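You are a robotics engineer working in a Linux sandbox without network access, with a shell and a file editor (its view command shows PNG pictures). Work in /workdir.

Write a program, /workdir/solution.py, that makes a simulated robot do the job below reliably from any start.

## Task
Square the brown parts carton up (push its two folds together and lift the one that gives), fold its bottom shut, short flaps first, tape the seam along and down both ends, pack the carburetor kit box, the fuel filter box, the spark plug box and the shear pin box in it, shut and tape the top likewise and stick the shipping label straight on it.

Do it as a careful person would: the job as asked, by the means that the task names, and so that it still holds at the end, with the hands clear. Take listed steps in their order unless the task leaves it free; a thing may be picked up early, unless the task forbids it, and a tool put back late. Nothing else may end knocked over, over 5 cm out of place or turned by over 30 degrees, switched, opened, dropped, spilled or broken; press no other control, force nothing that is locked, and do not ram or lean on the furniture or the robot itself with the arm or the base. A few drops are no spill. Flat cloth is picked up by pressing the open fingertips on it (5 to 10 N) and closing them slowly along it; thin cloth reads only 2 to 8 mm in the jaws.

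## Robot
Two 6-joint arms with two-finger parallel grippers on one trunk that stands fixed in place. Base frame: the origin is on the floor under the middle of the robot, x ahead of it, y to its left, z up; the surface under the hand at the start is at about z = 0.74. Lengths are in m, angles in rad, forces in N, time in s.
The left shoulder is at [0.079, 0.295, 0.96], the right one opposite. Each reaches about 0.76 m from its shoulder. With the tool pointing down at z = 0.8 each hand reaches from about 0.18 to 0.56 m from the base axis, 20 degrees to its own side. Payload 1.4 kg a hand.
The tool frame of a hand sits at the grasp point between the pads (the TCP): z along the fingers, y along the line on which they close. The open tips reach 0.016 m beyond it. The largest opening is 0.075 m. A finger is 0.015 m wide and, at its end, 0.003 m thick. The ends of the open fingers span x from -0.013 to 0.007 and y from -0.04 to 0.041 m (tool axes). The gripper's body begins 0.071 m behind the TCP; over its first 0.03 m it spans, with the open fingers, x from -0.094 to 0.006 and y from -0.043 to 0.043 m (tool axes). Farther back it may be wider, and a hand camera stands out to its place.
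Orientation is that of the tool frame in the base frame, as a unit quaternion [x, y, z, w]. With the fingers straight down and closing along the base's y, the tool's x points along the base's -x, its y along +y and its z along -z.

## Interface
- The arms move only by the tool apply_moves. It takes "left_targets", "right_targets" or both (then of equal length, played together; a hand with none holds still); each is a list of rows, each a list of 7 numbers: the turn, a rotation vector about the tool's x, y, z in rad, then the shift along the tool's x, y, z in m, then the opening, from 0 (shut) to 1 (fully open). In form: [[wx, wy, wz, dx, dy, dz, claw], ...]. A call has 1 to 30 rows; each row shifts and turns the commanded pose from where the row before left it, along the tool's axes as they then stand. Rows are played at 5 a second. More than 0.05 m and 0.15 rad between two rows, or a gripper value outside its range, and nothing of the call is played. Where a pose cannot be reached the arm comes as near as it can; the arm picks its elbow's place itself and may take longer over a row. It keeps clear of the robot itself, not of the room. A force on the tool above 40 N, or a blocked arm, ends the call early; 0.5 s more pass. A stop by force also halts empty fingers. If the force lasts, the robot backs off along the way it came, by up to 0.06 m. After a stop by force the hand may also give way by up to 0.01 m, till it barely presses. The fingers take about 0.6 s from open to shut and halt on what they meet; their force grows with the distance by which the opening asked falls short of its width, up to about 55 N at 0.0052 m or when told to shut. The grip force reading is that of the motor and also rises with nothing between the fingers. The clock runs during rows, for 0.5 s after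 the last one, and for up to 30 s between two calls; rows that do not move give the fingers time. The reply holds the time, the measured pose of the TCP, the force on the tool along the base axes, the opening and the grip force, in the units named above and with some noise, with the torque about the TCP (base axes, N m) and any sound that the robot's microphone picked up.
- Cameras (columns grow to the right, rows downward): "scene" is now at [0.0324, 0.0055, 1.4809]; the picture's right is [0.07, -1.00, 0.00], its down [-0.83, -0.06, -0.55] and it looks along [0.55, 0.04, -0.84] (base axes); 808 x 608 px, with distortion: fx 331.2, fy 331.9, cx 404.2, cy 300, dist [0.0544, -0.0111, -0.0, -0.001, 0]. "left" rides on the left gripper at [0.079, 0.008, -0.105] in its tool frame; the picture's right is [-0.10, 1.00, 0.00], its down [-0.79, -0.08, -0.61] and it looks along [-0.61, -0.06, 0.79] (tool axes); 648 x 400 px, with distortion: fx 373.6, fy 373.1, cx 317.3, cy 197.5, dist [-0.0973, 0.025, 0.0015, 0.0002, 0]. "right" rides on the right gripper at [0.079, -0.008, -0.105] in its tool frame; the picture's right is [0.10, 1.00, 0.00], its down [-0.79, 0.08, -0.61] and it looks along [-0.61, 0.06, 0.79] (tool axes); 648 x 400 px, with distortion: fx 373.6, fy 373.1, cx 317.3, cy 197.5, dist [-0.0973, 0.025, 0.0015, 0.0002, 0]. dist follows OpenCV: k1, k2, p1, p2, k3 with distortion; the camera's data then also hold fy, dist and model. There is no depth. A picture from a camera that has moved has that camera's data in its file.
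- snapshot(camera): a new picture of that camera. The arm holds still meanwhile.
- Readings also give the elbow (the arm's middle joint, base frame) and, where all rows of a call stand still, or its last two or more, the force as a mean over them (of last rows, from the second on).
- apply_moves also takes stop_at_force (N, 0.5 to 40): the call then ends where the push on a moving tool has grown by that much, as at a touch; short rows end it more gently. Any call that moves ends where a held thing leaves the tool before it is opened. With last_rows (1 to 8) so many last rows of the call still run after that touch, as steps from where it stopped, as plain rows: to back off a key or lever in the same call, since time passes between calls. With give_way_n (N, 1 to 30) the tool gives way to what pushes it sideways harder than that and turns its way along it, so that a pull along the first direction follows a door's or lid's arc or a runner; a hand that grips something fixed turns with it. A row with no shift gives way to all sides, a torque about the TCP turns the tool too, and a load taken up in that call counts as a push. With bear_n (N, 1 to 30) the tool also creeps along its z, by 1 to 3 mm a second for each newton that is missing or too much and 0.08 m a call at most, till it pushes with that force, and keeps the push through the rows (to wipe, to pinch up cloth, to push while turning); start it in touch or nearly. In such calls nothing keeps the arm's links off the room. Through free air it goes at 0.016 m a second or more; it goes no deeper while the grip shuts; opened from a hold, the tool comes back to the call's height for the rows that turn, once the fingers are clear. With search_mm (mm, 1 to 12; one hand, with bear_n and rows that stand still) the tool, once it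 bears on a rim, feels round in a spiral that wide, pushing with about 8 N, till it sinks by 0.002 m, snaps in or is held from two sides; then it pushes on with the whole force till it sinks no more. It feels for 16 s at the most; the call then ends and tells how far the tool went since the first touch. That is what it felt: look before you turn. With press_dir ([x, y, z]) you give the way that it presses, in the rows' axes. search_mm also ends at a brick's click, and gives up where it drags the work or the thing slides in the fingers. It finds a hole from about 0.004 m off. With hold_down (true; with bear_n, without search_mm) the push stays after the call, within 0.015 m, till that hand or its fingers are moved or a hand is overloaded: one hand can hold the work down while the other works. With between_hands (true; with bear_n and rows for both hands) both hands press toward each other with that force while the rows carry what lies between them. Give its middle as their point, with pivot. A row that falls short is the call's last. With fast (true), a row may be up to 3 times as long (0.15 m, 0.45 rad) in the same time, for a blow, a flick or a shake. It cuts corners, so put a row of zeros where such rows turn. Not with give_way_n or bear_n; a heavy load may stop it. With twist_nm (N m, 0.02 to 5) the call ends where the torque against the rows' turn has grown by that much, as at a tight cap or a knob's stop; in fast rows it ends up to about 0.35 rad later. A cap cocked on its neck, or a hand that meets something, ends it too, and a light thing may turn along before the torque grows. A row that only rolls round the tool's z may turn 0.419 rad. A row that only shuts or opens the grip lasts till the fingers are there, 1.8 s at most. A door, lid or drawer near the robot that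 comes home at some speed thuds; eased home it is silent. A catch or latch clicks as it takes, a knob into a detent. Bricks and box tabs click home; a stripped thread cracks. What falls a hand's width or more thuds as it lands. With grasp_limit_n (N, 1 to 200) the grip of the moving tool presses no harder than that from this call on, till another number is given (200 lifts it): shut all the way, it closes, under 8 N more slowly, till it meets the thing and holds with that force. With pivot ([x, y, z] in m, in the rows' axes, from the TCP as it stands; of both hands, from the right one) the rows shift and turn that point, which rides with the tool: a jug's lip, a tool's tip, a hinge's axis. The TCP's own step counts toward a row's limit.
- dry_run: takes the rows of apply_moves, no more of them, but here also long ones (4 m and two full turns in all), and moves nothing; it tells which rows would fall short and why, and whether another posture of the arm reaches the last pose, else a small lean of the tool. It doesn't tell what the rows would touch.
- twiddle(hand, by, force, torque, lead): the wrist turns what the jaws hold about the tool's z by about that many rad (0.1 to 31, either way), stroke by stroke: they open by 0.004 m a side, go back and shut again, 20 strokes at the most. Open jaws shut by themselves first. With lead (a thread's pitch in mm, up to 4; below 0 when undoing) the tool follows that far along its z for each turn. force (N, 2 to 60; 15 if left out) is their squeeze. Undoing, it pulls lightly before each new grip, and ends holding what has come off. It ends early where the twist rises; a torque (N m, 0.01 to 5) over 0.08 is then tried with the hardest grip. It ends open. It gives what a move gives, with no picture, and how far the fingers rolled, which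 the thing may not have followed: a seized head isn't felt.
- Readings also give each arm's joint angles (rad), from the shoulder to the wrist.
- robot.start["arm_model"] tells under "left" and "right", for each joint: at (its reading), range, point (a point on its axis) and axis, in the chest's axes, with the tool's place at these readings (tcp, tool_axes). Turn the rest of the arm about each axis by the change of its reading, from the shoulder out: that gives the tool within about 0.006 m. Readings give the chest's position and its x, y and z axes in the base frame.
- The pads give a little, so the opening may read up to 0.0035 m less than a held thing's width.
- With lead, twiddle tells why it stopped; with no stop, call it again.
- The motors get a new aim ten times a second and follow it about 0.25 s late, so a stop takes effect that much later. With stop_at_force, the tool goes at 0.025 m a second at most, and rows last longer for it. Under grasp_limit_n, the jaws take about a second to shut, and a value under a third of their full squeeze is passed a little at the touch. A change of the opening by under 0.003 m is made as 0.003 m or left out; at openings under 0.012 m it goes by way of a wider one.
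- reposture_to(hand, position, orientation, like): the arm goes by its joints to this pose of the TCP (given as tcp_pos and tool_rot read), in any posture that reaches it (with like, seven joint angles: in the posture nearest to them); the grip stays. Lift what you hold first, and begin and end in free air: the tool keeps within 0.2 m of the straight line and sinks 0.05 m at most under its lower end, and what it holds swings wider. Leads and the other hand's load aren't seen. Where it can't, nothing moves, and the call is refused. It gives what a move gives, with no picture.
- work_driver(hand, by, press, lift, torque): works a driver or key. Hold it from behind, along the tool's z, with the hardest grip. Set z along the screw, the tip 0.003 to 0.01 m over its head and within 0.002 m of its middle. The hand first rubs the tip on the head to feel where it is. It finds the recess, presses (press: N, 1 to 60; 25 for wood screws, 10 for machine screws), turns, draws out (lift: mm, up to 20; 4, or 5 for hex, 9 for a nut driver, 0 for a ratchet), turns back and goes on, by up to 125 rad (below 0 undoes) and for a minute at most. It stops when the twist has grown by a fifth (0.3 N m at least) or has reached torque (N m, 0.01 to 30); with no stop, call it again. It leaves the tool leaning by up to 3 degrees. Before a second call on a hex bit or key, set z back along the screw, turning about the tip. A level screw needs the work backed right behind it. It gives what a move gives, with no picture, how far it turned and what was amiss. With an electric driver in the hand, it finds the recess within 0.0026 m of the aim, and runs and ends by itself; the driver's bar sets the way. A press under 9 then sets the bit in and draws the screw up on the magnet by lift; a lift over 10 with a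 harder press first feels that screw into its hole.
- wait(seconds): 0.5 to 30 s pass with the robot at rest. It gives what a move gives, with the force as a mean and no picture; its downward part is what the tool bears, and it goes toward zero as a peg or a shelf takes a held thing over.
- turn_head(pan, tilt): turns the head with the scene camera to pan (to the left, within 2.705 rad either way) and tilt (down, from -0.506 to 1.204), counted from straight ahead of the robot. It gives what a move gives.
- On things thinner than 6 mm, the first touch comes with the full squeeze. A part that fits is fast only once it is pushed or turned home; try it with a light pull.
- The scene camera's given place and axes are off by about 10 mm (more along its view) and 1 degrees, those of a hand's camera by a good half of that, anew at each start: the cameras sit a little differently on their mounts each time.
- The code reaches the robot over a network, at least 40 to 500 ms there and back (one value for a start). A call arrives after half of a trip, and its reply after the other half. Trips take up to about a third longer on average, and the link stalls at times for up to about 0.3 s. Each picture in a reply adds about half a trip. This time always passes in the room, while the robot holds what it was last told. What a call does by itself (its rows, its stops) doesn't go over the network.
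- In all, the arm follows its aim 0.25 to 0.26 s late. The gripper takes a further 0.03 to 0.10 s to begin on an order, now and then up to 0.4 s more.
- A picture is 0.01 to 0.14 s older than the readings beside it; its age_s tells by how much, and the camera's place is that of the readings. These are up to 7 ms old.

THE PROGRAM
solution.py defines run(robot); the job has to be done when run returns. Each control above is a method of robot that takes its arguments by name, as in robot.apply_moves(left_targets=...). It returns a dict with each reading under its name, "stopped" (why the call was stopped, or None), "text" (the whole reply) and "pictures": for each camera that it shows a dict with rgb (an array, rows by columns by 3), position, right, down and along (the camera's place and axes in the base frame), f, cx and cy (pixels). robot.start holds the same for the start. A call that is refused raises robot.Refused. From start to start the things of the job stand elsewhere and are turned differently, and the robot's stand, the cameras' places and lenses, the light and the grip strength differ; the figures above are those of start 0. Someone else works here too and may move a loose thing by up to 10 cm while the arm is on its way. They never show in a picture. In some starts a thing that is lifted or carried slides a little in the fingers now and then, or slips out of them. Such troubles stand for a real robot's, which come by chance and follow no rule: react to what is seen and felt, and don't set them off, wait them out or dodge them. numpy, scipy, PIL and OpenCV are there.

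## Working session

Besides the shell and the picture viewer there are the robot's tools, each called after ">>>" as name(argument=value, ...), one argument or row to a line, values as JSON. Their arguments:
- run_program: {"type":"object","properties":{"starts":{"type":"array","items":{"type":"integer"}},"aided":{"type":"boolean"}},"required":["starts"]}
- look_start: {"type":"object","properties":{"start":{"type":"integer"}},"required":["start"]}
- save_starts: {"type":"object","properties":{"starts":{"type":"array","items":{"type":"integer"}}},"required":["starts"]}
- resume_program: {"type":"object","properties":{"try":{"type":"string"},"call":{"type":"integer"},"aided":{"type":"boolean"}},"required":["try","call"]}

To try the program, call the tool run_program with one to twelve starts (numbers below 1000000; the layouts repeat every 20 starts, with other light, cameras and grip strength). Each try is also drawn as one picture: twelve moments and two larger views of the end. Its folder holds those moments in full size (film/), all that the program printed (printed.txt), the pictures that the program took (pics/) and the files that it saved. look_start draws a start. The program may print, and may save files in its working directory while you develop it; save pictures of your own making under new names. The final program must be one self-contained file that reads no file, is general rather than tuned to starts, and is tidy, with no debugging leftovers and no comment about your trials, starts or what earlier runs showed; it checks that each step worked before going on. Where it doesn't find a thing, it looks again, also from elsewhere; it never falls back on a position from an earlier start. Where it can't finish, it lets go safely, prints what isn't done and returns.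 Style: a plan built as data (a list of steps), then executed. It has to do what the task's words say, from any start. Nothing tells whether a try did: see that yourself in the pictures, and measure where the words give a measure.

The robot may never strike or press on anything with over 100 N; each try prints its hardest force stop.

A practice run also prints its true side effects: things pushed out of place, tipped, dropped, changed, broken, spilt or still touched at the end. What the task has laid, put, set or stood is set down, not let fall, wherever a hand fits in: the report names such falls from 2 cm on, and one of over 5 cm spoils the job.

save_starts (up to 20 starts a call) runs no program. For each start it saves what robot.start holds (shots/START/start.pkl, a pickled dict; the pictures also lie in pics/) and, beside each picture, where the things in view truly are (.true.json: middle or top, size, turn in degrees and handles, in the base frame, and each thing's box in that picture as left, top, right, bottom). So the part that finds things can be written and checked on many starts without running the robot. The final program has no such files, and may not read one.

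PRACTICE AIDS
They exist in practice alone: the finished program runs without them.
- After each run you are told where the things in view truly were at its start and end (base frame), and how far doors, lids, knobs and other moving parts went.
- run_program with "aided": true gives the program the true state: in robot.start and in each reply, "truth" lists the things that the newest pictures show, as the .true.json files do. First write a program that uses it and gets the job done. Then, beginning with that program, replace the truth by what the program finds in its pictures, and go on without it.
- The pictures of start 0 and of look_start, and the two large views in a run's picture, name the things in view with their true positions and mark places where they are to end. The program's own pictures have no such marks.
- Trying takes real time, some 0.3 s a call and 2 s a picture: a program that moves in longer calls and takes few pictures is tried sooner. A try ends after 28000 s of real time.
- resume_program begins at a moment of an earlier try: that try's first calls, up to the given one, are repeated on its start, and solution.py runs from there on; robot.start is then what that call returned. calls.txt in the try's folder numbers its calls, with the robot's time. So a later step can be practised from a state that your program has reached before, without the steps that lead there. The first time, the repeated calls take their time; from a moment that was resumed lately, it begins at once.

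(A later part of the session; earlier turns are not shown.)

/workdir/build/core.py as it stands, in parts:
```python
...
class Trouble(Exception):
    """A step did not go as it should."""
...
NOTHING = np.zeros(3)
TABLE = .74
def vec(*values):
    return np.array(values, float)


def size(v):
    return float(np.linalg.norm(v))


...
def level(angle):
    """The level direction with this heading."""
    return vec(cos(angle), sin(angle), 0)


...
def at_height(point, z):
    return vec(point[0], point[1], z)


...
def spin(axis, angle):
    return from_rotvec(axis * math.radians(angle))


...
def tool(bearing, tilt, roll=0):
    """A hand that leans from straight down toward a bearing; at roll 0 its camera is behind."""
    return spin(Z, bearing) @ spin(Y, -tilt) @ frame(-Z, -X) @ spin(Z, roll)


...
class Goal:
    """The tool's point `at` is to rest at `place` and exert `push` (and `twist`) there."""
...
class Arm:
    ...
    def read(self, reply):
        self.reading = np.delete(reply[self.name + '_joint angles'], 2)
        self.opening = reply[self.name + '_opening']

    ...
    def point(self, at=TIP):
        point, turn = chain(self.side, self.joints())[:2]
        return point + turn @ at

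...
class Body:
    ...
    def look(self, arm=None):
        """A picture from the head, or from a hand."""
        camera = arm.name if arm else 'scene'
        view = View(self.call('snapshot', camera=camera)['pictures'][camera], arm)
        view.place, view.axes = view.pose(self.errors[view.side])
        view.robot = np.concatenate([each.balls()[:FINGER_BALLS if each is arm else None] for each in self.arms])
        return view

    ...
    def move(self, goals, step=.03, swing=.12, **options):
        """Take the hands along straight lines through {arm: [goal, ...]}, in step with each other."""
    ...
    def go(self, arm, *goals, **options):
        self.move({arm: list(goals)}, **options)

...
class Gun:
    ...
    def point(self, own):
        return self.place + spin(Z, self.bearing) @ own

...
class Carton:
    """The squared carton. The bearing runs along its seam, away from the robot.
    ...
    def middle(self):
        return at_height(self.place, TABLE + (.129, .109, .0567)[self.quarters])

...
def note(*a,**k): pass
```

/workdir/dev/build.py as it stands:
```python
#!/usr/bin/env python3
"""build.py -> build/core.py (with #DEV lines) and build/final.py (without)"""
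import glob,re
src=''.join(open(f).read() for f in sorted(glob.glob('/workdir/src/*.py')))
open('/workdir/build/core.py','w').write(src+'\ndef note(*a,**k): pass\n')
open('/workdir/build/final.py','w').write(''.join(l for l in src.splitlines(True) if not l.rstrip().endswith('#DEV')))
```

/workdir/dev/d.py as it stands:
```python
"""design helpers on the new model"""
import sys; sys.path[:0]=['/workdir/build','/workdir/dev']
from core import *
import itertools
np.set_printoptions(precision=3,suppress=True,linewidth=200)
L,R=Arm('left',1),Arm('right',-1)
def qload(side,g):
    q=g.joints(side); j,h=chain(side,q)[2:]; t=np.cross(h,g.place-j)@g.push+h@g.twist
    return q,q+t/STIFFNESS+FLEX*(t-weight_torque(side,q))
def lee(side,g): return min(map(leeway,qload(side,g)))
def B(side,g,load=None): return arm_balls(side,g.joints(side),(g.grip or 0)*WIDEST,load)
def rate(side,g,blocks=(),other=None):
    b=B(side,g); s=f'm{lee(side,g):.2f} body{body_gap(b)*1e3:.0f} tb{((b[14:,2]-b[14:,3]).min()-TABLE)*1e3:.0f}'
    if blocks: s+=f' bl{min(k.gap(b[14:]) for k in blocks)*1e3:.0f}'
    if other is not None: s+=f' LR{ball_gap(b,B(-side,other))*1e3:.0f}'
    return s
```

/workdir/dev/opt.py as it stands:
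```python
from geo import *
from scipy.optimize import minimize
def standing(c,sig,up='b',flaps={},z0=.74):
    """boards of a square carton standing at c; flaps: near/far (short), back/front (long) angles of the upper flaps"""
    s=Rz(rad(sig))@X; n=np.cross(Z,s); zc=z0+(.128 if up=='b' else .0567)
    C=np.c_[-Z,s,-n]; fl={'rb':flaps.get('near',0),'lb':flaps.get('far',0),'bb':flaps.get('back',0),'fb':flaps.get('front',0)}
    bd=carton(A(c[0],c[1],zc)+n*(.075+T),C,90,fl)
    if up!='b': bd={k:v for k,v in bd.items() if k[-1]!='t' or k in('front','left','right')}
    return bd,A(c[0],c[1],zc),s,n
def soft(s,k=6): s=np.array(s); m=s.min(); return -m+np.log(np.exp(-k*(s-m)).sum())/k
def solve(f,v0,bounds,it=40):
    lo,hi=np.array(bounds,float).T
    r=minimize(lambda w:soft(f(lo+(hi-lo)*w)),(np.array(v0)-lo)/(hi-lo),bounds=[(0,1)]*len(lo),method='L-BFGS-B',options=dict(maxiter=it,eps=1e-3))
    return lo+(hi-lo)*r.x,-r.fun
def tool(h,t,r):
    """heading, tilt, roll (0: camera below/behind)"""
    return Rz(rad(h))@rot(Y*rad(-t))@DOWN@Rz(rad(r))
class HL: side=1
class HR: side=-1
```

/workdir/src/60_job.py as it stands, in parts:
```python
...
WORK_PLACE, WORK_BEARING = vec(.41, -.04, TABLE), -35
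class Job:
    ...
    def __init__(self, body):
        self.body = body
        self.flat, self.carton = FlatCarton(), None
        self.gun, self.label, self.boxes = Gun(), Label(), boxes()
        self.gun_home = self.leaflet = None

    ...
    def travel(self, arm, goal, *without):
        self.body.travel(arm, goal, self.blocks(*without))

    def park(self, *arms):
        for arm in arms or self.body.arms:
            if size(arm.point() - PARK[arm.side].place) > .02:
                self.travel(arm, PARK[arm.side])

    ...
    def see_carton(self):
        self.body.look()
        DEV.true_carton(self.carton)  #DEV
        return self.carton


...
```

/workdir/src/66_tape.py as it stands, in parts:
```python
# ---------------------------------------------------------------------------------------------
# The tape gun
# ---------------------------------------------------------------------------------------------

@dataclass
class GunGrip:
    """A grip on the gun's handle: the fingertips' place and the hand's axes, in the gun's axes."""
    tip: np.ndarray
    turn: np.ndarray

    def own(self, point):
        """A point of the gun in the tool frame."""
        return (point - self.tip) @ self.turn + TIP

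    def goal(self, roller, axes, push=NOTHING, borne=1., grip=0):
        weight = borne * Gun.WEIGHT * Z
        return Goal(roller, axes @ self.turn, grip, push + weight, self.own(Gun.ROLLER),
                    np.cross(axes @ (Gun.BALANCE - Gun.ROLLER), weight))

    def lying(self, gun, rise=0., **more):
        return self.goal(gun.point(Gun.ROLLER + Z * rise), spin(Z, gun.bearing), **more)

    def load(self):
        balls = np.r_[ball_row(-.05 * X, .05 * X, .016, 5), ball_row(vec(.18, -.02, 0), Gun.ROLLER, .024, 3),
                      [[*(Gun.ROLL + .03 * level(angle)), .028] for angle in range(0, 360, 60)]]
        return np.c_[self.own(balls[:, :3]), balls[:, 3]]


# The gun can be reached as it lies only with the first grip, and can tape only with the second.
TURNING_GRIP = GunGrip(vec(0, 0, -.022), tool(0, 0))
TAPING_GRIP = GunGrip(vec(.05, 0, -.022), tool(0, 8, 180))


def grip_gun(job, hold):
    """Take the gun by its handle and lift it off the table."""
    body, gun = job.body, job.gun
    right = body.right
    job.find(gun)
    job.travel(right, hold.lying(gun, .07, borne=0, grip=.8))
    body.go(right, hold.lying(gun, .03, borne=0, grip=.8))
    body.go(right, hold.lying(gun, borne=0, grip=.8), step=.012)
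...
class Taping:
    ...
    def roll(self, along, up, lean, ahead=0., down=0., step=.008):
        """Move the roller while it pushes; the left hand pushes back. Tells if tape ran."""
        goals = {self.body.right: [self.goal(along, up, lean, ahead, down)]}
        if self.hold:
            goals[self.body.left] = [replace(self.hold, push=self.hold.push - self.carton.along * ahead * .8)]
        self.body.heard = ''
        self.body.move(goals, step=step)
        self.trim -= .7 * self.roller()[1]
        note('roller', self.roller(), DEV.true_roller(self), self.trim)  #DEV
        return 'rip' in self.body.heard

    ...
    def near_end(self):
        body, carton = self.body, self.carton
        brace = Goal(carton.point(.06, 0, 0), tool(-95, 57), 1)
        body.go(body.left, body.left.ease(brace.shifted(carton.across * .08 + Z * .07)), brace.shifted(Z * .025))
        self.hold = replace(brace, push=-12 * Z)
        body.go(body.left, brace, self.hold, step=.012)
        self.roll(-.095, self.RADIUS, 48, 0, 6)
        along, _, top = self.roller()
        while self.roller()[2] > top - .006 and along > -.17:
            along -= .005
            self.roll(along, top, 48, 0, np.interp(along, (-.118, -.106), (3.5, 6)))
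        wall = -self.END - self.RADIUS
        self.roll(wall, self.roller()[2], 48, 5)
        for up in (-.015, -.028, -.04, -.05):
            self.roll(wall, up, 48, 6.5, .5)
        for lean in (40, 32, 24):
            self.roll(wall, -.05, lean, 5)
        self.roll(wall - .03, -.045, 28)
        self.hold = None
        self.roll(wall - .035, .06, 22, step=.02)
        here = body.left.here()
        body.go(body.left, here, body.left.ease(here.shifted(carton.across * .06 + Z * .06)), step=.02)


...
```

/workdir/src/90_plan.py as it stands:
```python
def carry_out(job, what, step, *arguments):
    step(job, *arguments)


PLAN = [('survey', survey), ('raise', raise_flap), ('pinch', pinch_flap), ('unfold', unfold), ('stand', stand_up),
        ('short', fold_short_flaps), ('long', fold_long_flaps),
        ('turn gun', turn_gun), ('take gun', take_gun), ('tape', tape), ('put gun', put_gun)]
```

```bash
cd /workdir; ls runs | tail -8; cat runs/066_start8/marks.txt; sed -n 150,303p dev/stages.py
```

```text
062_start7
063_start0
063_start1
063_start4
063_start8
064_start8
065_start8
066_start8
ck07_169.pkl 278.0 0.2713 0.4982 1.0493 0.2555 -0.5055 1.0411
ck08_181.pkl 299.0 0.2709 0.4983 1.0488 0.2532 -0.5066 1.0456
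ck09_189.pkl 309.9 0.2707 0.4983 1.0486 0.4215 -0.3665 0.8091
def gun_truth(b):
    t=b.truth['red tape gun']; return A(*t['handles'][0]),Rz(rad(t['yaw']))
def turn_gun(b):
    R=b.R; o,G=gun_truth(b)
    gp,gR=gun_grip(0); P=o+G@gp; RG=G@gR
    b.via(R,[(P+Z*.15,RG,.8),(P+Z*.04,RG,.8)]); ok(b)
    b.via(R,[(P,RG,.8),(P,RG,.8)],step=.012); b.via(R,[(P,RG,0)]*3,tag='grip')
    b.via(R,[(P+Z*.04,RG,0)],step=.012,tag='lift')
    c=o+G@A(.1244,.024,0); c2=A(min(c[0],.42),c[1],c[2]); G2=Rz(rad(-90)); o2=c2-G2@A(.1244,.024,0)
    b.via(R,[((o+o2)/2+Z*.04,Rz(rad(-45))@gR,0),(o2+G2@gp+Z*.04,G2@gR,0)],tag='turn'); ok(b)
    b.via(R,[(o2+G2@gp,G2@gR,0)],step=.008,tag='set'); b.via(R,[(None,None,.8)]*3+[(o2+G2@gp+Z*.12,G2@gR,.8)])
    b.truth['red tape gun']=dict(handles=[o2+A(.002,.006,0)],yaw=-89,centre=None); b.via(R,[(A(.33,-.33,.95),DOWN,.8)]); b.snap('right'); b.log(b.truth['red tape gun'],o2)
def take_gun(b,tau=20):
    R=b.R; o,G=gun_truth(b); g=gun_grip2(tau); P=o+G@g[0]; RG=G@g[1]; b.head(0,1.0)
    b.via(R,[(P-RG[:,2]*.14,RG,.8),(P-RG[:,2]*.04,RG,.8)]); ok(b)
    b.via(R,[(P,RG,.8),(P,RG,.8)],step=.012); b.via(R,[(P,RG,0)]*3,tag='grip')
    return lift_gun(b,g)
def lift_gun(b,g):
    R=b.R; P0,G=gun_now(R,g)
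    b.via(R,[gun_wp(P0+Z*.02,G,g),gun_wp(P0+Z*.1,G,g)],step=.015,tag='lift'); ok(b)
    b.via(R,[gun_wp(A(.46,-.45,.95),gun_frame(-90,70),g),gun_wp(A(.50,-.25,.93),gun_frame(-50,20),g)],tag='up'); ok(b)
    return g
def straddle(b,ss=-.07):
    L=b.L; c,s,n,sg=sframe2(b); top=c+Z*.057+s*ss; RL=tool(sg,36,0)
    b.via(L,[at(top+Z*.08,RL,1),at(top+Z*.035,RL,1)]); ok(b)
    b.via(L,[press(L,top+Z*.015,RL,(0,0,-8),1),press(L,top+Z*.008,RL,(0,0,-11),1)],step=.012,tag='straddle'); ok(b)
    b.via(L,[press(L,top,RL,(0,0,-12),k) for k in (.9,.8,.7,.6,.5,.4,.4)],step=.012,tag='straddle'); ok(b)
def true_roller(b,g):
    t=b.truth['red tape gun']; h=A(*t['handles'][0]); d=A(*t['centre'])-h; P,G=gun_now(b.R,g)
    e=unit(A(.0937,.0177,0)); w=unit(G[:,2]-unit(d)*(G[:,2]@unit(d))); Gt=frame(w,d)@frame(Z,e).T
    return h+Gt@ROLLER,Gt
class Taper:
    use_true=False
    def __init__(t,b,g,h=.057):
        t.b=b; t.g=g; c,t.s,t.n,t.sg=sframe2(b); t.top=c+Z*h; t.dn=0; t.M=np.array([t.s,t.n,Z]); t.look()
    def look(t):
        b=t.b; P,G=gun_now(b.R,t.g); t.p=t.M@(P-t.top); t.gam=deg(math.atan2(G[:,0]@t.s,-G[2,0]))
        c,s,n,sg=sframe2(b); Pt,Gt=true_roller(b,t.g); d=Pt-c-Z*.057; t.tp=A(d@s,d@n,d[2])
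        b.log('    roller',(t.p*1e3).round(),'true',(A(d@s,d@n,d[2])*1e3).round(),'gam',round(t.gam),'roll',round(deg(G[2,2])),round(deg(Gt[2,2])),'dn',round(t.dn*1e3),'c',(t.M@(c+Z*.057-t.top)*1e3).round(),round(sg-t.sg))
    def to(t,ss,z,gam,Fs=0,Fz=0,step=.008):
        b=t.b; b.via(b.R,[gun_wp(t.top+t.s*ss+t.n*t.dn+Z*z,gun_frame(t.sg,gam),t.g,t.s*Fs-Z*Fz)],step=step); ok(b); t.look(); t.dn-=.7*(t.tp[1] if t.use_true else t.p[1])
def put_gun(b,g,o,yaw):
    R=b.R; G=Rz(rad(yaw)); P=A(o[0],o[1],.769)+G@ROLLER
    b.via(R,[gun_wp(A(.46,-.45,.95),gun_frame(-90,70),g),gun_wp(P+Z*.1,G,g),gun_wp(P+Z*.04,G,g)],tag='gdown'); ok(b)
    b.via(R,[gun_wp(P+Z*.01,G,g),gun_wp(P,G,g,w=0)],step=.008,tag='gset'); ok(b)
    p,Rm=R.p,R.Rm
    b.via(R,[(p,Rm,0),(p,Rm,.8),(p,Rm,.8),(p,Rm,.8),(p-Rm[:,2]*.12,Rm,.8)]); ok(b)
def grip2(c,sg,z,F,out=0,tilt=55,roll=0,g=1,w=0):
    """waypoints of both hands squeezing the long walls"""
    n=Rz(rad(sg))@Y; P=A(c[0],c[1],z); RR=tool(sg+90,tilt,roll); n=unit(n-RR[:,1]*(n@RR[:,1]))
    RL=tool(max(sg-90,-100),55+deg(-n[2])*.7,0)
    return press(HL,P+n*(.079+out),RL,-n*F+Z*w/2,0),press(HR,P-n*(.079+out),RR,n*F+Z*w/2,g)
def two(b,ws,**kw): b.move(L=[w[0] for w in ws],R=[w[1] for w in ws],**kw); ok(b)
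def shift(b,c1,sg1,z):
    c,s,n,sg=sframe2(b,-30)
    two(b,[grip2(c,sg,z+.13,0,.05),grip2(c,sg,z,0,.03)],tag='near')
    two(b,[grip2(c,sg,z,0,.005),grip2(c,sg,z,5)],step=.01,tag='squeeze')
    two(b,[grip2(c[:2]+(A(*c1)-c[:2])*k,sg+(sg1-sg)*k,z+.008,5) for k in (0,.5,1)]+[grip2(c1,sg1,z,5)],step=.012,tag='shift')
    two(b,[grip2(c1,sg1,z,0,.03)],step=.01,tag='free')
def turn_over(b,c1=(.40,-.02),sg1=0,F=6,sign=1):
    c,s,n,sg=sframe2(b,-30); z=.843
    two(b,[grip2(c,sg,z+.13,0,.05),grip2(c,sg,z,0,.03)],tag='near')
    two(b,[grip2(c,sg,z,0,.005),grip2(c,sg,z,F)],step=.01,tag='squeeze')
    two(b,[grip2(c,sg,z+.03,F,w=1),grip2(c1,sg1,.95,F,w=1)],step=.012,tag='lift'); b.snap('scene')
    G=lambda z,r,F=F,out=0,w=1: grip2(c1,sg1,z,F,out,55+15*math.sin(rad(r)),sign*r,1,w)
    for k in (45,90,135,180): two(b,[G(.95,k-j) for j in (30,15,0)],step=.012,turn=.1,tag='roll'); b.snap('scene')
    two(b,[G(.85,180)],step=.012,tag='lower'); two(b,[G(.818,180,w=0)],step=.008,tag='set'); b.snap('scene')
    two(b,[G(.82,180,0,.03,0)],step=.01,tag='free'); two(b,[G(.97,180,0,.06,0)]); b.snap('scene')
def clasp(c,sg,z,F,a=0,out=0,w=0,both=True,tilt=40):
    """both hands on the long walls, swung by a deg about the axis through them"""
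    n=Rz(rad(sg))@Y; P=A(c[0],c[1],z); T=rot(n*rad(a))
    RR=T@tool(sg+90,tilt,0); RL=T@tool(sg-90,tilt,0) if both else tool(max(sg-90,-100),tilt,0)
    return press(HL,P+n*(.079+out),RL,-n*F+Z*w/2,1 if both else 0),press(HR,P-n*(.079+out),RR,n*F+Z*w/2,1)
def shift(b,c1,sg1,z,F=8,first=True):
    c,s,n,sg=sframe2(b,-30); G=lambda c,sg,z,F,out=0,w=0: clasp(c,sg,z,F,0,out,w,False)
    two(b,[G(c,sg,z+.10,0,.05),G(c,sg,z,0,.025)][0 if first else 1:],tag='near')
    two(b,[G(c,sg,z,0,.005),G(c,sg,z,F)],step=.012,tag='squeeze')
    two(b,[G(c[:2]+(A(*c1)-c[:2])*k,sg+(sg1-sg)*k,z+.02,F,0,1) for k in (0,.5,1)]+[G(c1,sg1,z,F)],step=.012,tag='shift')
    two(b,[G(c1,sg1,z,0,.025)],step=.012,tag='free')
def quarter(b,c,sg,z0,zm,z1,F=8):
    G=lambda z,F,a,out=0,w=0: clasp(c,sg,z,F,a,out,w,False)
    two(b,[G(z0,0,a,.03) for a in (0,-42)],tag='near')
    two(b,[G(z0,0,-42,.005),G(z0,F,-42)],step=.012,tag='squeeze')
    two(b,[G((z0+zm)/2,F,-42,0,1),G(zm,F,-30,0,1)],step=.012,tag='lift'); b.snap('scene')
    two(b,[G(zm,F,a,0,1) for a in (-15,0,15,30,48)],step=.012,turn=.1,tag='turn'); b.snap('scene')
    two(b,[G(z1+.02,F,48,0,1),G(z1-.008,F,48)],step=.01,tag='set')
    two(b,[G(z1-.004,0,48,.03)],step=.012,tag='free'); b.snap('scene')
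def rel(b,sg):
    n=Rz(rad(sg))@Y; s=Rz(rad(sg))@X; d=tip(b.L)-tip(b.R); return A(d@s,d@n,d[2])
def quarter2(b,c,sg,z0,zm,z1,F=5,a0=-42,a1=48):
    s=Rz(rad(sg))@X; cor=np.zeros(3)
    def G(z,F,a,out=0,w=0):
        l,r=clasp(c,sg,z,F,a,out,w,False); return (l[0]-cor/2,l[1],l[2]),(r[0]+cor/2,r[1],r[2])
    def fix():
        d=rel(b,sg); cor[:]+=.6*(s*d[0]+Z*d[2]); b.log('    rel',(d*1e3).round(),(cor*1e3).round())
    two(b,[G(z0,0,a,.03) for a in (0,a0)],tag='near')
    two(b,[G(z0,0,a0,.005),G(z0,F,a0)],step=.012,tag='squeeze'); fix()
    two(b,[G((z0+zm)/2,F,a0,0,1),G(zm,F,a0+12,0,1)],step=.012,tag='lift'); fix(); b.snap('scene')
    for a in np.linspace(a0+12,a1,7)[1:]:
        two(b,[G(zm,F,a,0,1)],step=.012,turn=.1,tag='turn'); fix()
        if rel(b,sg)[1]<.14: raise Abort()
    b.snap('scene')
    two(b,[G(z1+.02,F,a1,0,1),G(z1-.008,F,a1)],step=.01,tag='set')
    two(b,[G(z1-.004,0,a1,.03)],step=.012,tag='free'); b.snap('scene')
def palms(c,sg,z,F,a=0,out=0,w=0,inc=18):
    """outer finger faces flat on the long walls; a: pitch of the tools from straight down"""
    n=Rz(rad(sg))@Y; P=A(c[0],c[1],z); ws=[]
    for h in (HL,HR):
        R0=Rz(rad(sg))@rot(Y*rad(-a))@rot(X*rad(-inc*h.side))@DOWN
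        ws.append(press(h,P+n*h.side*(.079+out),R0,-n*h.side*F+Z*w/2,1,A(-.022,-h.side*.052,-.02)))
    return ws
def prel(b,sg):
    n=Rz(rad(sg))@Y; s=Rz(rad(sg))@X; d=where(b.L,A(-.022,-.052,-.02))-where(b.R,A(-.022,.052,-.02))
    b.log('    rel',(A(d@s,d@n,d[2])*1e3).round(),'inc',round(deg(-b.L.Rm[:,2]@n)),round(deg(b.R.Rm[:,2]@n))); return d@n
def quarter3(b,c,sg,z0,zm,z1,F=7,a0=68,a1=-17):
    G=lambda z,F,a,out=0,w=0: palms(c,sg,z,F,a,out,w)
    two(b,[G(z0,0,a,.03) for a in (25,a0)],tag='near')
    two(b,[G(z0,0,a0,.005),G(z0,F,a0)],step=.012,tag='squeeze'); prel(b,sg); b.snap('scene')
    two(b,[G((z0+zm)/2,F,a0,0,1),G(zm,F,a0-12,0,1)],step=.012,tag='lift'); prel(b,sg)
    for a in np.linspace(a0-12,0,4)[1:]:
        two(b,[G(zm,F,a,0,1)],step=.012,turn=.1,tag='turn')
        if prel(b,sg)<.13: raise Abort()
    b.snap('scene')
    two(b,[G(z1+.02,F,a1,0,1),G(z1-.008,F,a1)],step=.01,tag='set')
    two(b,[G(z1-.004,0,a1,.03)],step=.012,tag='free'); b.snap('scene')
def shift2(b,c1,sg1,z,sg0=-20,F=7,a=30,lift=.02):
    c,s,n,sg=sframe2(b,sg0); G=lambda c,sg,z,F,out=0,w=0: palms(c,sg,z,F,a,out,w); c1=A(*c1)
    two(b,[G(c,sg,z+.12,0,.05),G(c,sg,z,0,.025)],tag='near')
    two(b,[G(c,sg,z,0,.005),G(c,sg,z,F)],step=.012,tag='squeeze'); prel(b,sg)
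    two(b,[G(c[:2]+(c1-c[:2])*k,sg+(sg1-sg)*k,z+lift,F,0,1) for k in (0,.5,1)]+[G(c1,sg1,z-.003,F)],step=.012,tag='shift'); prel(b,sg1)
    two(b,[G(c1,sg1,z,0,.025)],step=.012,tag='free'); two(b,[G(c1,sg1,z+.14,0,.05)])
BOX={'carburetor kit box':(.1,.054,.034),'fuel filter box':(.085,.042,.042),'spark plug box':(.088,.05,.026),'shear pin box':(.07,.045,.03)}
def box_tool(yaw,phi,lam=0): return Rz(rad(yaw))@rot(X*rad(lam))@rot(Y*rad(phi))@DOWN
def pack(b,name,far,row,phi_pick=None):
    L=b.L; l,w,h=BOX[name]; t=b.truth[name]; o=A(*t['centre']); hd=deg(math.atan2(o[1]-.3,o[0]-.06))
    yaw=(t['yaw']-hd+90)%180-90+hd; u=Rz(rad(yaw))@X; off=(l/2-.014)*(-1 if far else 1)
    phi=-14 if far else 2; P=o+u*off; P[2]=.74+h-.018; pp=phi
    while margin(1,*at(P+Z*.05,box_tool(yaw,pp))[:2])<.15 and pp>-50: pp-=4
    RP=box_tool(yaw,pp); b.log('    pick',name,yaw,pp)
    b.via(L,[at(P+Z*.13,box_tool(yaw,pp-12),1),at(P+Z*.05,RP,1)]); ok(b); b.snap('left')
    b.via(L,[at(P,RP,1)],step=.012); b.via(L,[at(P,RP,0)],grasp_limit_n=10,tag='grip')
    b.via(L,[at(P+Z*.04,RP,0)],step=.012); b.log('    box',b.truth[name]['centre'],b.truth[name]['tilt'])
    c,s,n,sg=sframe2(b,-35); c[2]=0; RC=box_tool(sg,phi,10*row); S=.027 if far else .002
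    Q=c+s*S+n*row*(.006+w/2); zf=.7474+h-.018
    b.via(L,[at(P+Z*.21,box_tool(yaw,-25),0),at(Q-s*.015-n*row*.01+Z*.975,box_tool(sg,-20,0),0),at(Q-s*.015-n*row*.01+Z*.9,box_tool(sg,phi-5,5*row),0)]); ok(b); b.snap('scene')
    b.via(L,[at(Q-s*.012-n*row*.008+Z*.83,RC,0),at(Q+Z*.82,RC,0)],step=.012,tag='enter'); ok(b); b.snap('scene')
    b.via(L,[at(Q+Z*(zf+.02),RC,0),at(Q+Z*zf,RC,0)],step=.008,tag='down'); ok(b); b.snap('scene')
    g=(w+.008)/.075
    b.via(L,[at(Q+Z*zf,RC,g)]*3+[at(Q-s*.003+Z*.82,RC,g),at(Q-s*.01-n*row*.01+Z*.9,box_tool(sg,phi-5,5*row),g),at(Q-s*.01+Z*.96,box_tool(sg,-20),g)],step=.015,tag='out'); ok(b)
    b.via(L,[at(A(.36,.25,.96),box_tool(0,-20),1)]); b.snap('scene')
    c,s,n,sg=sframe2(b,-35)
    for k in BOX:
        t=b.truth[k]; d=A(*t['centre'])-c
        if abs(d@n)<.1: b.log('    in',k[:4],round(d@s*1e3),round(d@n*1e3),t['centre'][2],round((t['yaw']-sg+90)%180-90),t['tilt'])
```

```bash
cd /workdir
python3 - <<'EOF'
import re
p='/workdir/src/66_tape.py'; s=open(p).read()
s=s.replace("self.hold = replace(brace, push=-12 * Z)","self.hold = replace(brace, push=-9 * Z)")
s=s.replace("self.carton.along * ahead * .8)","self.carton.along * ahead * .7)")
open(p,'w').write(s)
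p='/workdir/src/60_job.py'; s=open(p).read()
s=s.replace("self.gun_home = self.leaflet = None","self.gun_home = self.gun_spot = self.leaflet = None")
open(p,'w').write(s)
open('/workdir/src/68_turn.py','w').write('''# ---------------------------------------------------------------------------------------------
# Carrying the carton between both hands
# ---------------------------------------------------------------------------------------------

TURNING_PLACE = vec(.42, 0, TABLE)


def palm(arm, place, bearing, pitch, out=0., squeeze=0., lift=0.):
    """An open hand with the outer face of a finger flat on a long wall of a carton at this place."""
    outward = level(bearing + 90) * arm.side
    return Goal(place + outward * (Carton.WIDTH / 2 + Carton.BOARD + out),
                tool(bearing, pitch) @ spin(X, 18 * arm.side), 1, Z * lift - outward * squeeze,
                vec(-.022, -arm.side * .052, -.02))


def carry(job, height, pitch, path):
    """Squeeze the carton between both hands, take it through (place, bearing, pitch) and let go."""
    body, carton = job.body, job.carton
    start = at_height(carton.place, height), carton.bearing

    def hands(*poses, step=.012):
        body.move({arm: [palm(arm, *pose) for pose in poses] for arm in body.arms}, step=step, swing=.1)

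    def span():
        return size(np.subtract(*[arm.point(palm(arm, *start, 0).at) for arm in body.arms]))

    for arm in body.arms:
        job.travel(arm, palm(arm, start[0] + Z * .02, start[1], min(pitch, 45), .05))
    hands((*start, pitch, .03), step=.025)
    hands((*start, pitch, .005), (*start, pitch, 0, 7))
    body.look()  #DEV
    for pose in path[:-1]:
        note('span', span())  #DEV
        if not .135 < span() < .185:
            break
        hands((*pose, 0, 7, .5))
    else:
        pose = path[-1]
        body.look()  #DEV
        hands((pose[0] + Z * .015, *pose[1:], 0, 7, .5), (pose[0] - Z * .006, *pose[1:], 0, 7))
        hands((*pose, .03))
        carton.place, carton.bearing = at_height(pose[0], TABLE), pose[1]
        hands((pose[0] + Z * .02, pose[1], max(pose[2], 20), .055), step=.025)
        return
    raise Trouble('the carton is not between the hands')


def shift_carton(job, place, bearing):
    carton = job.see_carton()
    height = carton.middle[2] + .008
    carry(job, height, 30, [(at_height(carton.place + (place - carton.place) * share, height + .018 * (share < 1)),
                             carton.bearing + (bearing - carton.bearing) * share, 30) for share in (0, .5, .99, 1)])
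    job.park()
    job.see_carton()


def quarter_turn(job):
    """Tip the carton a quarter turn away from the robot, in the air."""
    carton = job.see_carton()
    low, high, end = ((.865, .925, .849), (.86, .90, .80))[carton.quarters]
    path = [(at_height(carton.place, (low + high) / 2), carton.bearing, 68)]
    path += [(at_height(TURNING_PLACE, high), 0, pitch) for pitch in (56, 37, 19, 0)]
    carry(job, low, 68, path + [(at_height(TURNING_PLACE, end), 0, -17)])
    carton.quarters += 1
    carton.flaps = np.zeros(4)
    job.park()
    job.see_carton()


''')
p='/workdir/src/90_plan.py'; s=open(p).read()
s=s.replace("('put gun', put_gun)]","('put gun', put_gun),\n        ('centre', shift_carton, TURNING_PLACE, 0), ('q1', quarter_turn), ('q2', quarter_turn),\n        ('back', shift_carton, WORK_PLACE, WORK_BEARING)]")
open(p,'w').write(s)
EOF
python3 dev/build.py; cat solution.py; cat > /tmp/t.py <<'EOF'
from d import *
for side,a in ((1,L),(-1,R)):
    print(np.abs(palm(a,NOTHING,-20,30).turn-spin(Z,-20)@spin(Y,-30)@spin(X,-18*side)@tool(0,0)).max())
for nm,pl,b,p in (('s',(.43,-.04,.877),-35,30),('q',(.42,0,.865),0,68),('q',(.42,0,.925),0,0),('q',(.42,0,.849),0,-17),('q',(.42,0,.8),0,-17),('b',(.41,-.04,.805),-35,30),('b',(.41,-.04,.805),-35,0),('b',(.41,-.04,.805),-35,-17)):
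    gl,gr=[palm(a,vec(*pl),b,p,0,7) for a in (L,R)]; print(nm,pl,b,p,rate(1,gl,(),gr),'|',rate(-1,gr))
EOF
cd dev; python3 /tmp/t.py 2>&1 || PYTHONPATH=/workdir/dev python3 /tmp/t.py
```

```text
import sys; sys.path.insert(0,'/workdir/dev')
import harness
def run(robot): harness.run(robot)
Traceback (most recent call last):
  File "/tmp/t.py", line 1, in <module>
    from d import *
ModuleNotFoundError: No module named 'd'Traceback (most recent call last):
  File "/tmp/t.py", line 1, in <module>
    from d import *
  File "/workdir/dev/d.py", line 3, in <module>
    from core import *
  File "/workdir/build/core.py", line 9, in <module>
    import cv2
ModuleNotFoundError: No module named 'cv2'
```

```bash
cd /workdir; echo $PYTHONPATH; cat > dev/py <<'EOF'
#!/bin/bash
# py [file] : python with dev on the path (stdin if no file)
PYTHONPATH=/workdir/dev:/workdir/build:$PYTHONPATH exec python3 "${@:--}"
EOF
chmod +x dev/py; dev/py /tmp/t.py
```

```text
0.0
0.0
s (0.43, -0.04, 0.877) -35 30 m0.99 body234 tb131 LR145 | m0.64 body60 tb131
q (0.42, 0, 0.865) 0 68 m0.37 body106 tb34 LR145 | m0.37 body106 tb34
q (0.42, 0, 0.925) 0 0 m0.58 body196 tb178 LR145 | m0.58 body196 tb178
q (0.42, 0, 0.849) 0 -17 m0.43 body188 tb109 LR145 | m0.43 body188 tb109
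q (0.42, 0, 0.8) 0 -17 m0.56 body168 tb60 LR145 | m0.56 body168 tb60
b (0.41, -0.04, 0.805) -35 30 m1.03 body212 tb59 LR145 | m0.48 body29 tb59
b (0.41, -0.04, 0.805) -35 0 m0.30 body233 tb81 LR145 | m0.69 body58 tb81
b (0.41, -0.04, 0.805) -35 -17 m-0.35 body188 tb135 LR150 | m0.84 body92 tb65
```

>>> resume_program(
  try="066_start8",
  call=189,
  aided=true,
)

```text
start 8: the program ran to its end; ended at 530 s after 135 calls; force stops 0; side effects: none; picture: runs/067_start8/film.png
truly, at the start (base frame, m): brown parts carton middle [0.43, 0.015, 0.742], turned -90.0 degrees; carburetor kit box middle [0.516, 0.378, 0.757], turned -5.0 degrees; brown parts carton inside top [0.383, 0.015, 0.818], turned -90.0 degrees; fuel filter box middle [0.53, 0.284, 0.761], turned -42.0 degrees; spark plug box middle [0.313, 0.286, 0.753], turned 172.0 degrees; shear pin box middle [0.327, 0.404, 0.755], turned -26.0 degrees; shipping label middle [0.6, -0.305, 0.815], turned -90.0 degrees; brown parts carton back bottom flap middle [0.339, -0.135, 0.751], turned to 0.0 degrees (shut 90.0, open 0.0); brown parts carton front bottom flap middle [0.339, 0.015, 0.742], turned to 0.0 degrees (shut 90.0, open 0.0); brown parts carton left bottom flap middle [0.343, 0.045, 0.748], turned to 0.0 degrees (shut 90.0, open 0.0); brown parts carton back wall middle [0.43, -0.135, 0.751], turned to 178.0 degrees (shut 90.0, open 0.0); brown parts carton left wall middle [0.43, 0.045, 0.748], turned to 2.0 degrees (shut 90.0, open 0.0); brown parts carton left top flap middle [0.517, 0.045, 0.748], turned to 0.0 degrees (shut 90.0, open 0.0); brown parts carton back top flap middle [0.521, -0.135, 0.751], turned to 0.0 degrees (shut 90.0, open 0.0); brown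 parts carton front top flap middle [0.521, 0.015, 0.742], turned to 0.0 degrees (shut 90.0, open 0.0)
truly, at the end (base frame, m): carburetor kit box middle [0.516, 0.378, 0.757], turned -5.0 degrees; fuel filter box middle [0.53, 0.284, 0.761], turned -42.0 degrees; shipping label middle [0.6, -0.305, 0.815], turned -90.0 degrees; red tape gun middle [0.451, -0.418, 0.769], turned -86.0 degrees
truly, parts that move: brown parts carton back bottom flap turns from 90 (shut) to 0 (open) degrees: 0 at the start, -23.6 to 90.3 on the way, 90.2 at the end; brown parts carton front bottom flap turns from 90 (shut) to 0 (open) degrees: 0 at the start, -1.4 to 90.3 on the way, 90.2 at the end; brown parts carton left bottom flap turns from 90 (shut) to 0 (open) degrees: 0 at the start, 0 to 90 on the way, 89.9 at the end; brown parts carton back wall turns from 90 (shut) to 0 (open) degrees: 178 at the start, 91.4 to 178 on the way, 91.8 at the end; brown parts carton left wall turns from 90 (shut) to 0 (open) degrees: 2 at the start, 2 to 88.6 on the way, 88.2 at the end; brown parts carton left top flap turns from 90 (shut) to 0 (open) degrees: 0 at the start, -1.1 to 1.2 on the way, 1.2 at the end; brown parts carton back top flap turns from 90 (shut) to 0 (open) degrees: 0 at the start, -0.5 to 1.8 on the way, 1 at the end; brown parts carton front top flap turns from 90 (shut) to 0 (open) degrees: 0 at the start, 0 to 4.6 on the way, 1.4 at the end
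done
```

```bash
cd /workdir; dev/lg 067 9 9 150 | tail -32; dev/lg 067 10 20 130 | grep -v '^#[0-9]* [LR] [^|]*$'; ls runs/067_start8/v*
```

```text
#211 L 372,-4,928 e32,-29,56 o31 R 491,-51,1119 e-2,6,23 o22 heard: rip >roller [64,-1,10] [68,1,14] -0m >bias [-19,0,-3]
#212 look scene
#213 R 488,-49,1119 e0,4,27 o22 >roller [64,0,13] [70,3,14] -1m
#214 R 480,-44,1119 e8,-1,27 o22 >roller [63,1,13] [68,3,14] -2m
#215 R 459,-33,1119 e9,-2,27 o22 heard: rip >roller [43,0,13] [48,1,14] -2m
#216 R 438,-20,1120 e9,-1,28 o22 heard: rip >roller [20,1,13] [23,2,13] -2m
#217 L 437,167,988 e-2,1,-1 o30
#218 R 409,-2,1120 e9,1,28 o22 heard: rip >roller [-12,1,14] [-5,4,14] -3m
#219 R 371,19,1118 e8,1,29 o22 heard: rip >roller [-45,0,13] [-37,2,14] -3m
#220 R 322,50,1110 e7,2,28 o22 heard: rip >roller [-73,0,11] [-68,5,14] -3m
#221 R 274,75,1094 e6,-2,20 o22 heard: rip, rip >roller [-91,-1,10] [-88,3,13] -2m
#222 look scene
#223 L 485,-72,944 e0,2,-6 o75
#224 L 490,-75,927 e18,-22,59 o75
#225 L 490,-75,927 e18,-21,59 o75 R 250,90,1077 e2,-2,6 o22 >roller [-98,-4,8] [-95,2,12] 1m
#226 R 248,93,1075 e5,-5,9 o22 >roller [-98,-4,8] [-95,0,13] 3m
#227 R 246,96,1073 e5,-6,4 o22 >roller [-99,-3,8] [-98,1,14] 5m
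#228 R 243,101,1073 e4,-7,-4 o22 >roller [-104,0,8] [-102,5,13] 5m
#229 R 232,107,1067 e-1,-2,-17 o22 >roller [-121,1,-2] [-120,8,3] 4m
#230 L 487,-73,926 e33,-25,63 o75 R 254,90,1065 e-3,1,-27 o22 heard: snap >roller [-78,-19,12] [-80,-12,18] 18m
#231 L 486,-74,925 e39,-27,65 o75 R 266,91,1051 e-5,-1,-22 o22 >roller [-64,-18,5] [-64,-13,13] 30m
#232 L 487,-74,926 e39,-26,65 o75 R 274,97,1049 e-5,-5,-14 o22 the left forearm leant on something, up to 5 N >roller [-58,-7,5] [-58,-1,13] 35m
#233 L 487,-68,925 e40,-22,64 o75 R 277,102,1050 e-4,-6,-4 o22 the left forearm leant on something, up to 8 N / heard: rip >roller [-57,2,6] [-57,8,11
#234 R 279,103,1050 e-3,-4,6 o22 the left forearm leant on something, up to 8 N >roller [-56,7,6] [-55,13,12] 29m
#235 L 487,-68,925 e35,-20,63 o75 R 283,103,1052 e-7,3,-15 o22 the left forearm leant on something, up to 7 N >roller [-50,16,7] [-52,24,12] 18m
#236 L 487,-68,925 e34,-21,63 o75 R 295,89,1070 e-10,10,-14 o22 the left forearm leant on something, up to 8 N >roller [-49,19,8] [-50,26,13] 5m
#237 L 486,-70,925 e33,-22,63 o75 R 320,57,1099 e-1,1,-2 o22 the left forearm leant on something, up to 12 N >roller [-52,18,9] [-46,26,14] -8m
#238 L 488,-72,925 e16,-19,58 o75 R 248,87,1061 e-1,-2,-33 o22 >roller [-151,0,-37] [-143,11,-32] -7m
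#239 R 257,81,1156 e-3,4,-49 o22 heard: snap >roller [-158,-7,54] [-153,6,58] -3m
#240 L 522,-23,989 e3,-2,5 o75
#241 look scene
END done t 530 real 292
### 067_start8
== 10 put gun (call 242, t 390)
#249 look scene
== 11 centre (call 250, t 412)
#251 look scene
#252 L 520,106,847 e1,5,4 o75 | C[430,-40,869]y150t90 lw88 btf0
#255 L 493,57,819 e24,26,-5 o74 R 378,-145,826 e-21,-30,-21 o74 | C[430,-42,869]y151t90
#256 look scene | lw0 >span 157m
#257 L 489,58,827 e19,28,-18 o74 R 376,-146,836 e-24,-31,-31 o74 | C[426,-41,877]y152t90 >span 157m
#258 L 459,89,833 e11,27,-17 o74 R 400,-136,841 e-14,-31,-20 o74 | C[422,-26,882]y166t89 >span 156m
#259 L 427,116,835 e0,28,-21 o74 R 427,-117,843 e-1,-29,-12 o74 | C[418,-8,883]y180t89
#260 look scene
#261 L 426,117,821 e2,28,-10 o74 R 432,-115,827 e5,-27,-3 o74 | C[422,-8,869]y-179t90
#262 L 429,147,819 e3,0,-3 o75 R 427,-146,820 e1,1,-2 o75 | C[420,-8,869]y-179t90
#266 look scene
== 12 q1 (call 267, t 437)
#268 look scene
#272 L 456,108,830 e6,28,-10 o74 R 461,-123,830 e5,-28,-7 o74 | C[419,-16,869]y-180t90
#273 look scene | lw88 >span 156m
#274 L 453,110,849 e3,29,-23 o75 R 458,-123,852 e2,-28,-18 o74 | C[415,-15,888]y-180t88 >span 157m
#275 L 446,116,871 e2,28,-24 o75 R 450,-116,875 e2,-30,-20 o74 | C[404,-9,897]y-179t88 >span 155m
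#276 L 432,115,872 e0,27,-16 o75 R 435,-117,874 e1,-30,-13 o74 | C[398,-9,912]y-180t89 >span 154m
#277 L 413,115,871 e-2,27,-13 o74 R 419,-117,872 e1,-29,-11 o74 | C[395,-9,923]y-179t89 >span 155m
#278 L 395,115,876 e-3,25,-10 o74 R 402,-118,874 e2,-28,-9 o74 | C[395,-10,935]y-179t90
#279 look scene | lbf0 lw0
#280 L 385,114,805 e0,23,-4 o74 R 388,-118,802 e2,-27,-6 o74 | C[434,-10,858]y-124t91
#281 L 384,147,801 e0,0,-5 o75 R 381,-146,802 e-2,1,-5 o75 | C[434,-9,848]y-88t92
#285 look scene
== 13 q2 (call 286, t 468)
#287 look scene
#288 L 456,158,834 e3,1,5 o75 | lw88 fbf0 rbf0
#291 L 474,109,826 e8,31,-8 o74 R 473,-121,829 e5,-26,-4 o74 | C[433,-15,851]y-89t90
#292 look scene | fbf90 >span 157m
#293 L 470,109,832 e5,31,-24 o75 R 472,-123,840 e4,-28,-15 o74 | C[432,-16,860]y78t89 >span 156m
#294 L 447,117,847 e2,30,-24 o74 R 451,-114,855 e2,-28,-16 o74 | C[414,-8,883]y7t89 >span 155m
#295 L 433,118,848 e1,30,-16 o74 R 438,-114,856 e3,-28,-8 o74 | C[412,-7,896]y2t89 >span 156m
#296 L 414,118,845 e-2,29,-15 o74 R 420,-114,850 e2,-28,-8 o74 | C[409,-8,901]y1t90 >span 155m
#297 L 395,117,850 e-4,27,-12 o74 R 403,-115,852 e3,-26,-7 o74 | C[408,-8,908]y1t90
#298 look scene | lbf90 rbf90
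#299 L 381,117,757 e-5,25,-5 o74 R 389,-116,755 e2,-26,-3 o74 | C[412,-8,812]y1t91
#300 L 383,146,755 e-1,-1,-3 o75 R 383,-146,755 e-1,1,-3 o75 | C[414,-8,795]y1t90
#304 look scene
== 14 back (call 305, t 499)
#306 look scene
#307 L 420,159,775 e2,0,4 o75 | lbf0
#310 L 415,111,753 e-5,31,-13 o74 R 424,-120,755 e0,-25,-7 o74 | C[415,-13,795]y2t90
#311 look scene >span 156m
#312 L 412,111,761 e-8,32,-24 o74 R 422,-121,764 e-3,-27,-18 o74 | C[412,-14,803]y2t90 >span 156m
#313 L 451,89,768 e11,31,-10 o74 R 389,-135,768 e-13,-30,-23 o74 | C[415,-26,808]y-15t90 >span 155m
#314 L 484,58,770 e28,30,-2 o74 R 356,-136,770 e-23,-31,-28 o74 | C[416,-37,810]y-33t91
#315 look scene | lbf90
#316 L 486,56,753 e31,28,6 o74 R 357,-137,754 e-21,-32,-18 o74 | C[418,-38,795]y-33t90
#317 L 498,77,753 e-1,0,2 o75 R 343,-153,756 e11,10,6 o75 | C[414,-38,795]y-33t90
#321 look scene
#323 look scene
END done t 530 real 292
runs/067_start8/v193_scene.pkl
runs/067_start8/v212_scene.pkl
runs/067_start8/v222_scene.pkl
runs/067_start8/v241_scene.pkl
runs/067_start8/v249_scene.pkl
runs/067_start8/v251_scene.pkl
runs/067_start8/v256_scene.pkl
runs/067_start8/v260_scene.pkl
runs/067_start8/v266_scene.pkl
runs/067_start8/v268_scene.pkl
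runs/067_start8/v273_scene.pkl
runs/067_start8/v279_scene.pkl
runs/067_start8/v285_scene.pkl
runs/067_start8/v287_scene.pkl
runs/067_start8/v292_scene.pkl
runs/067_start8/v298_scene.pkl
runs/067_start8/v304_scene.pkl
runs/067_start8/v306_scene.pkl
runs/067_start8/v311_scene.pkl
runs/067_start8/v315_scene.pkl
runs/067_start8/v321_scene.pkl
runs/067_start8/v323_scene.pkl
```

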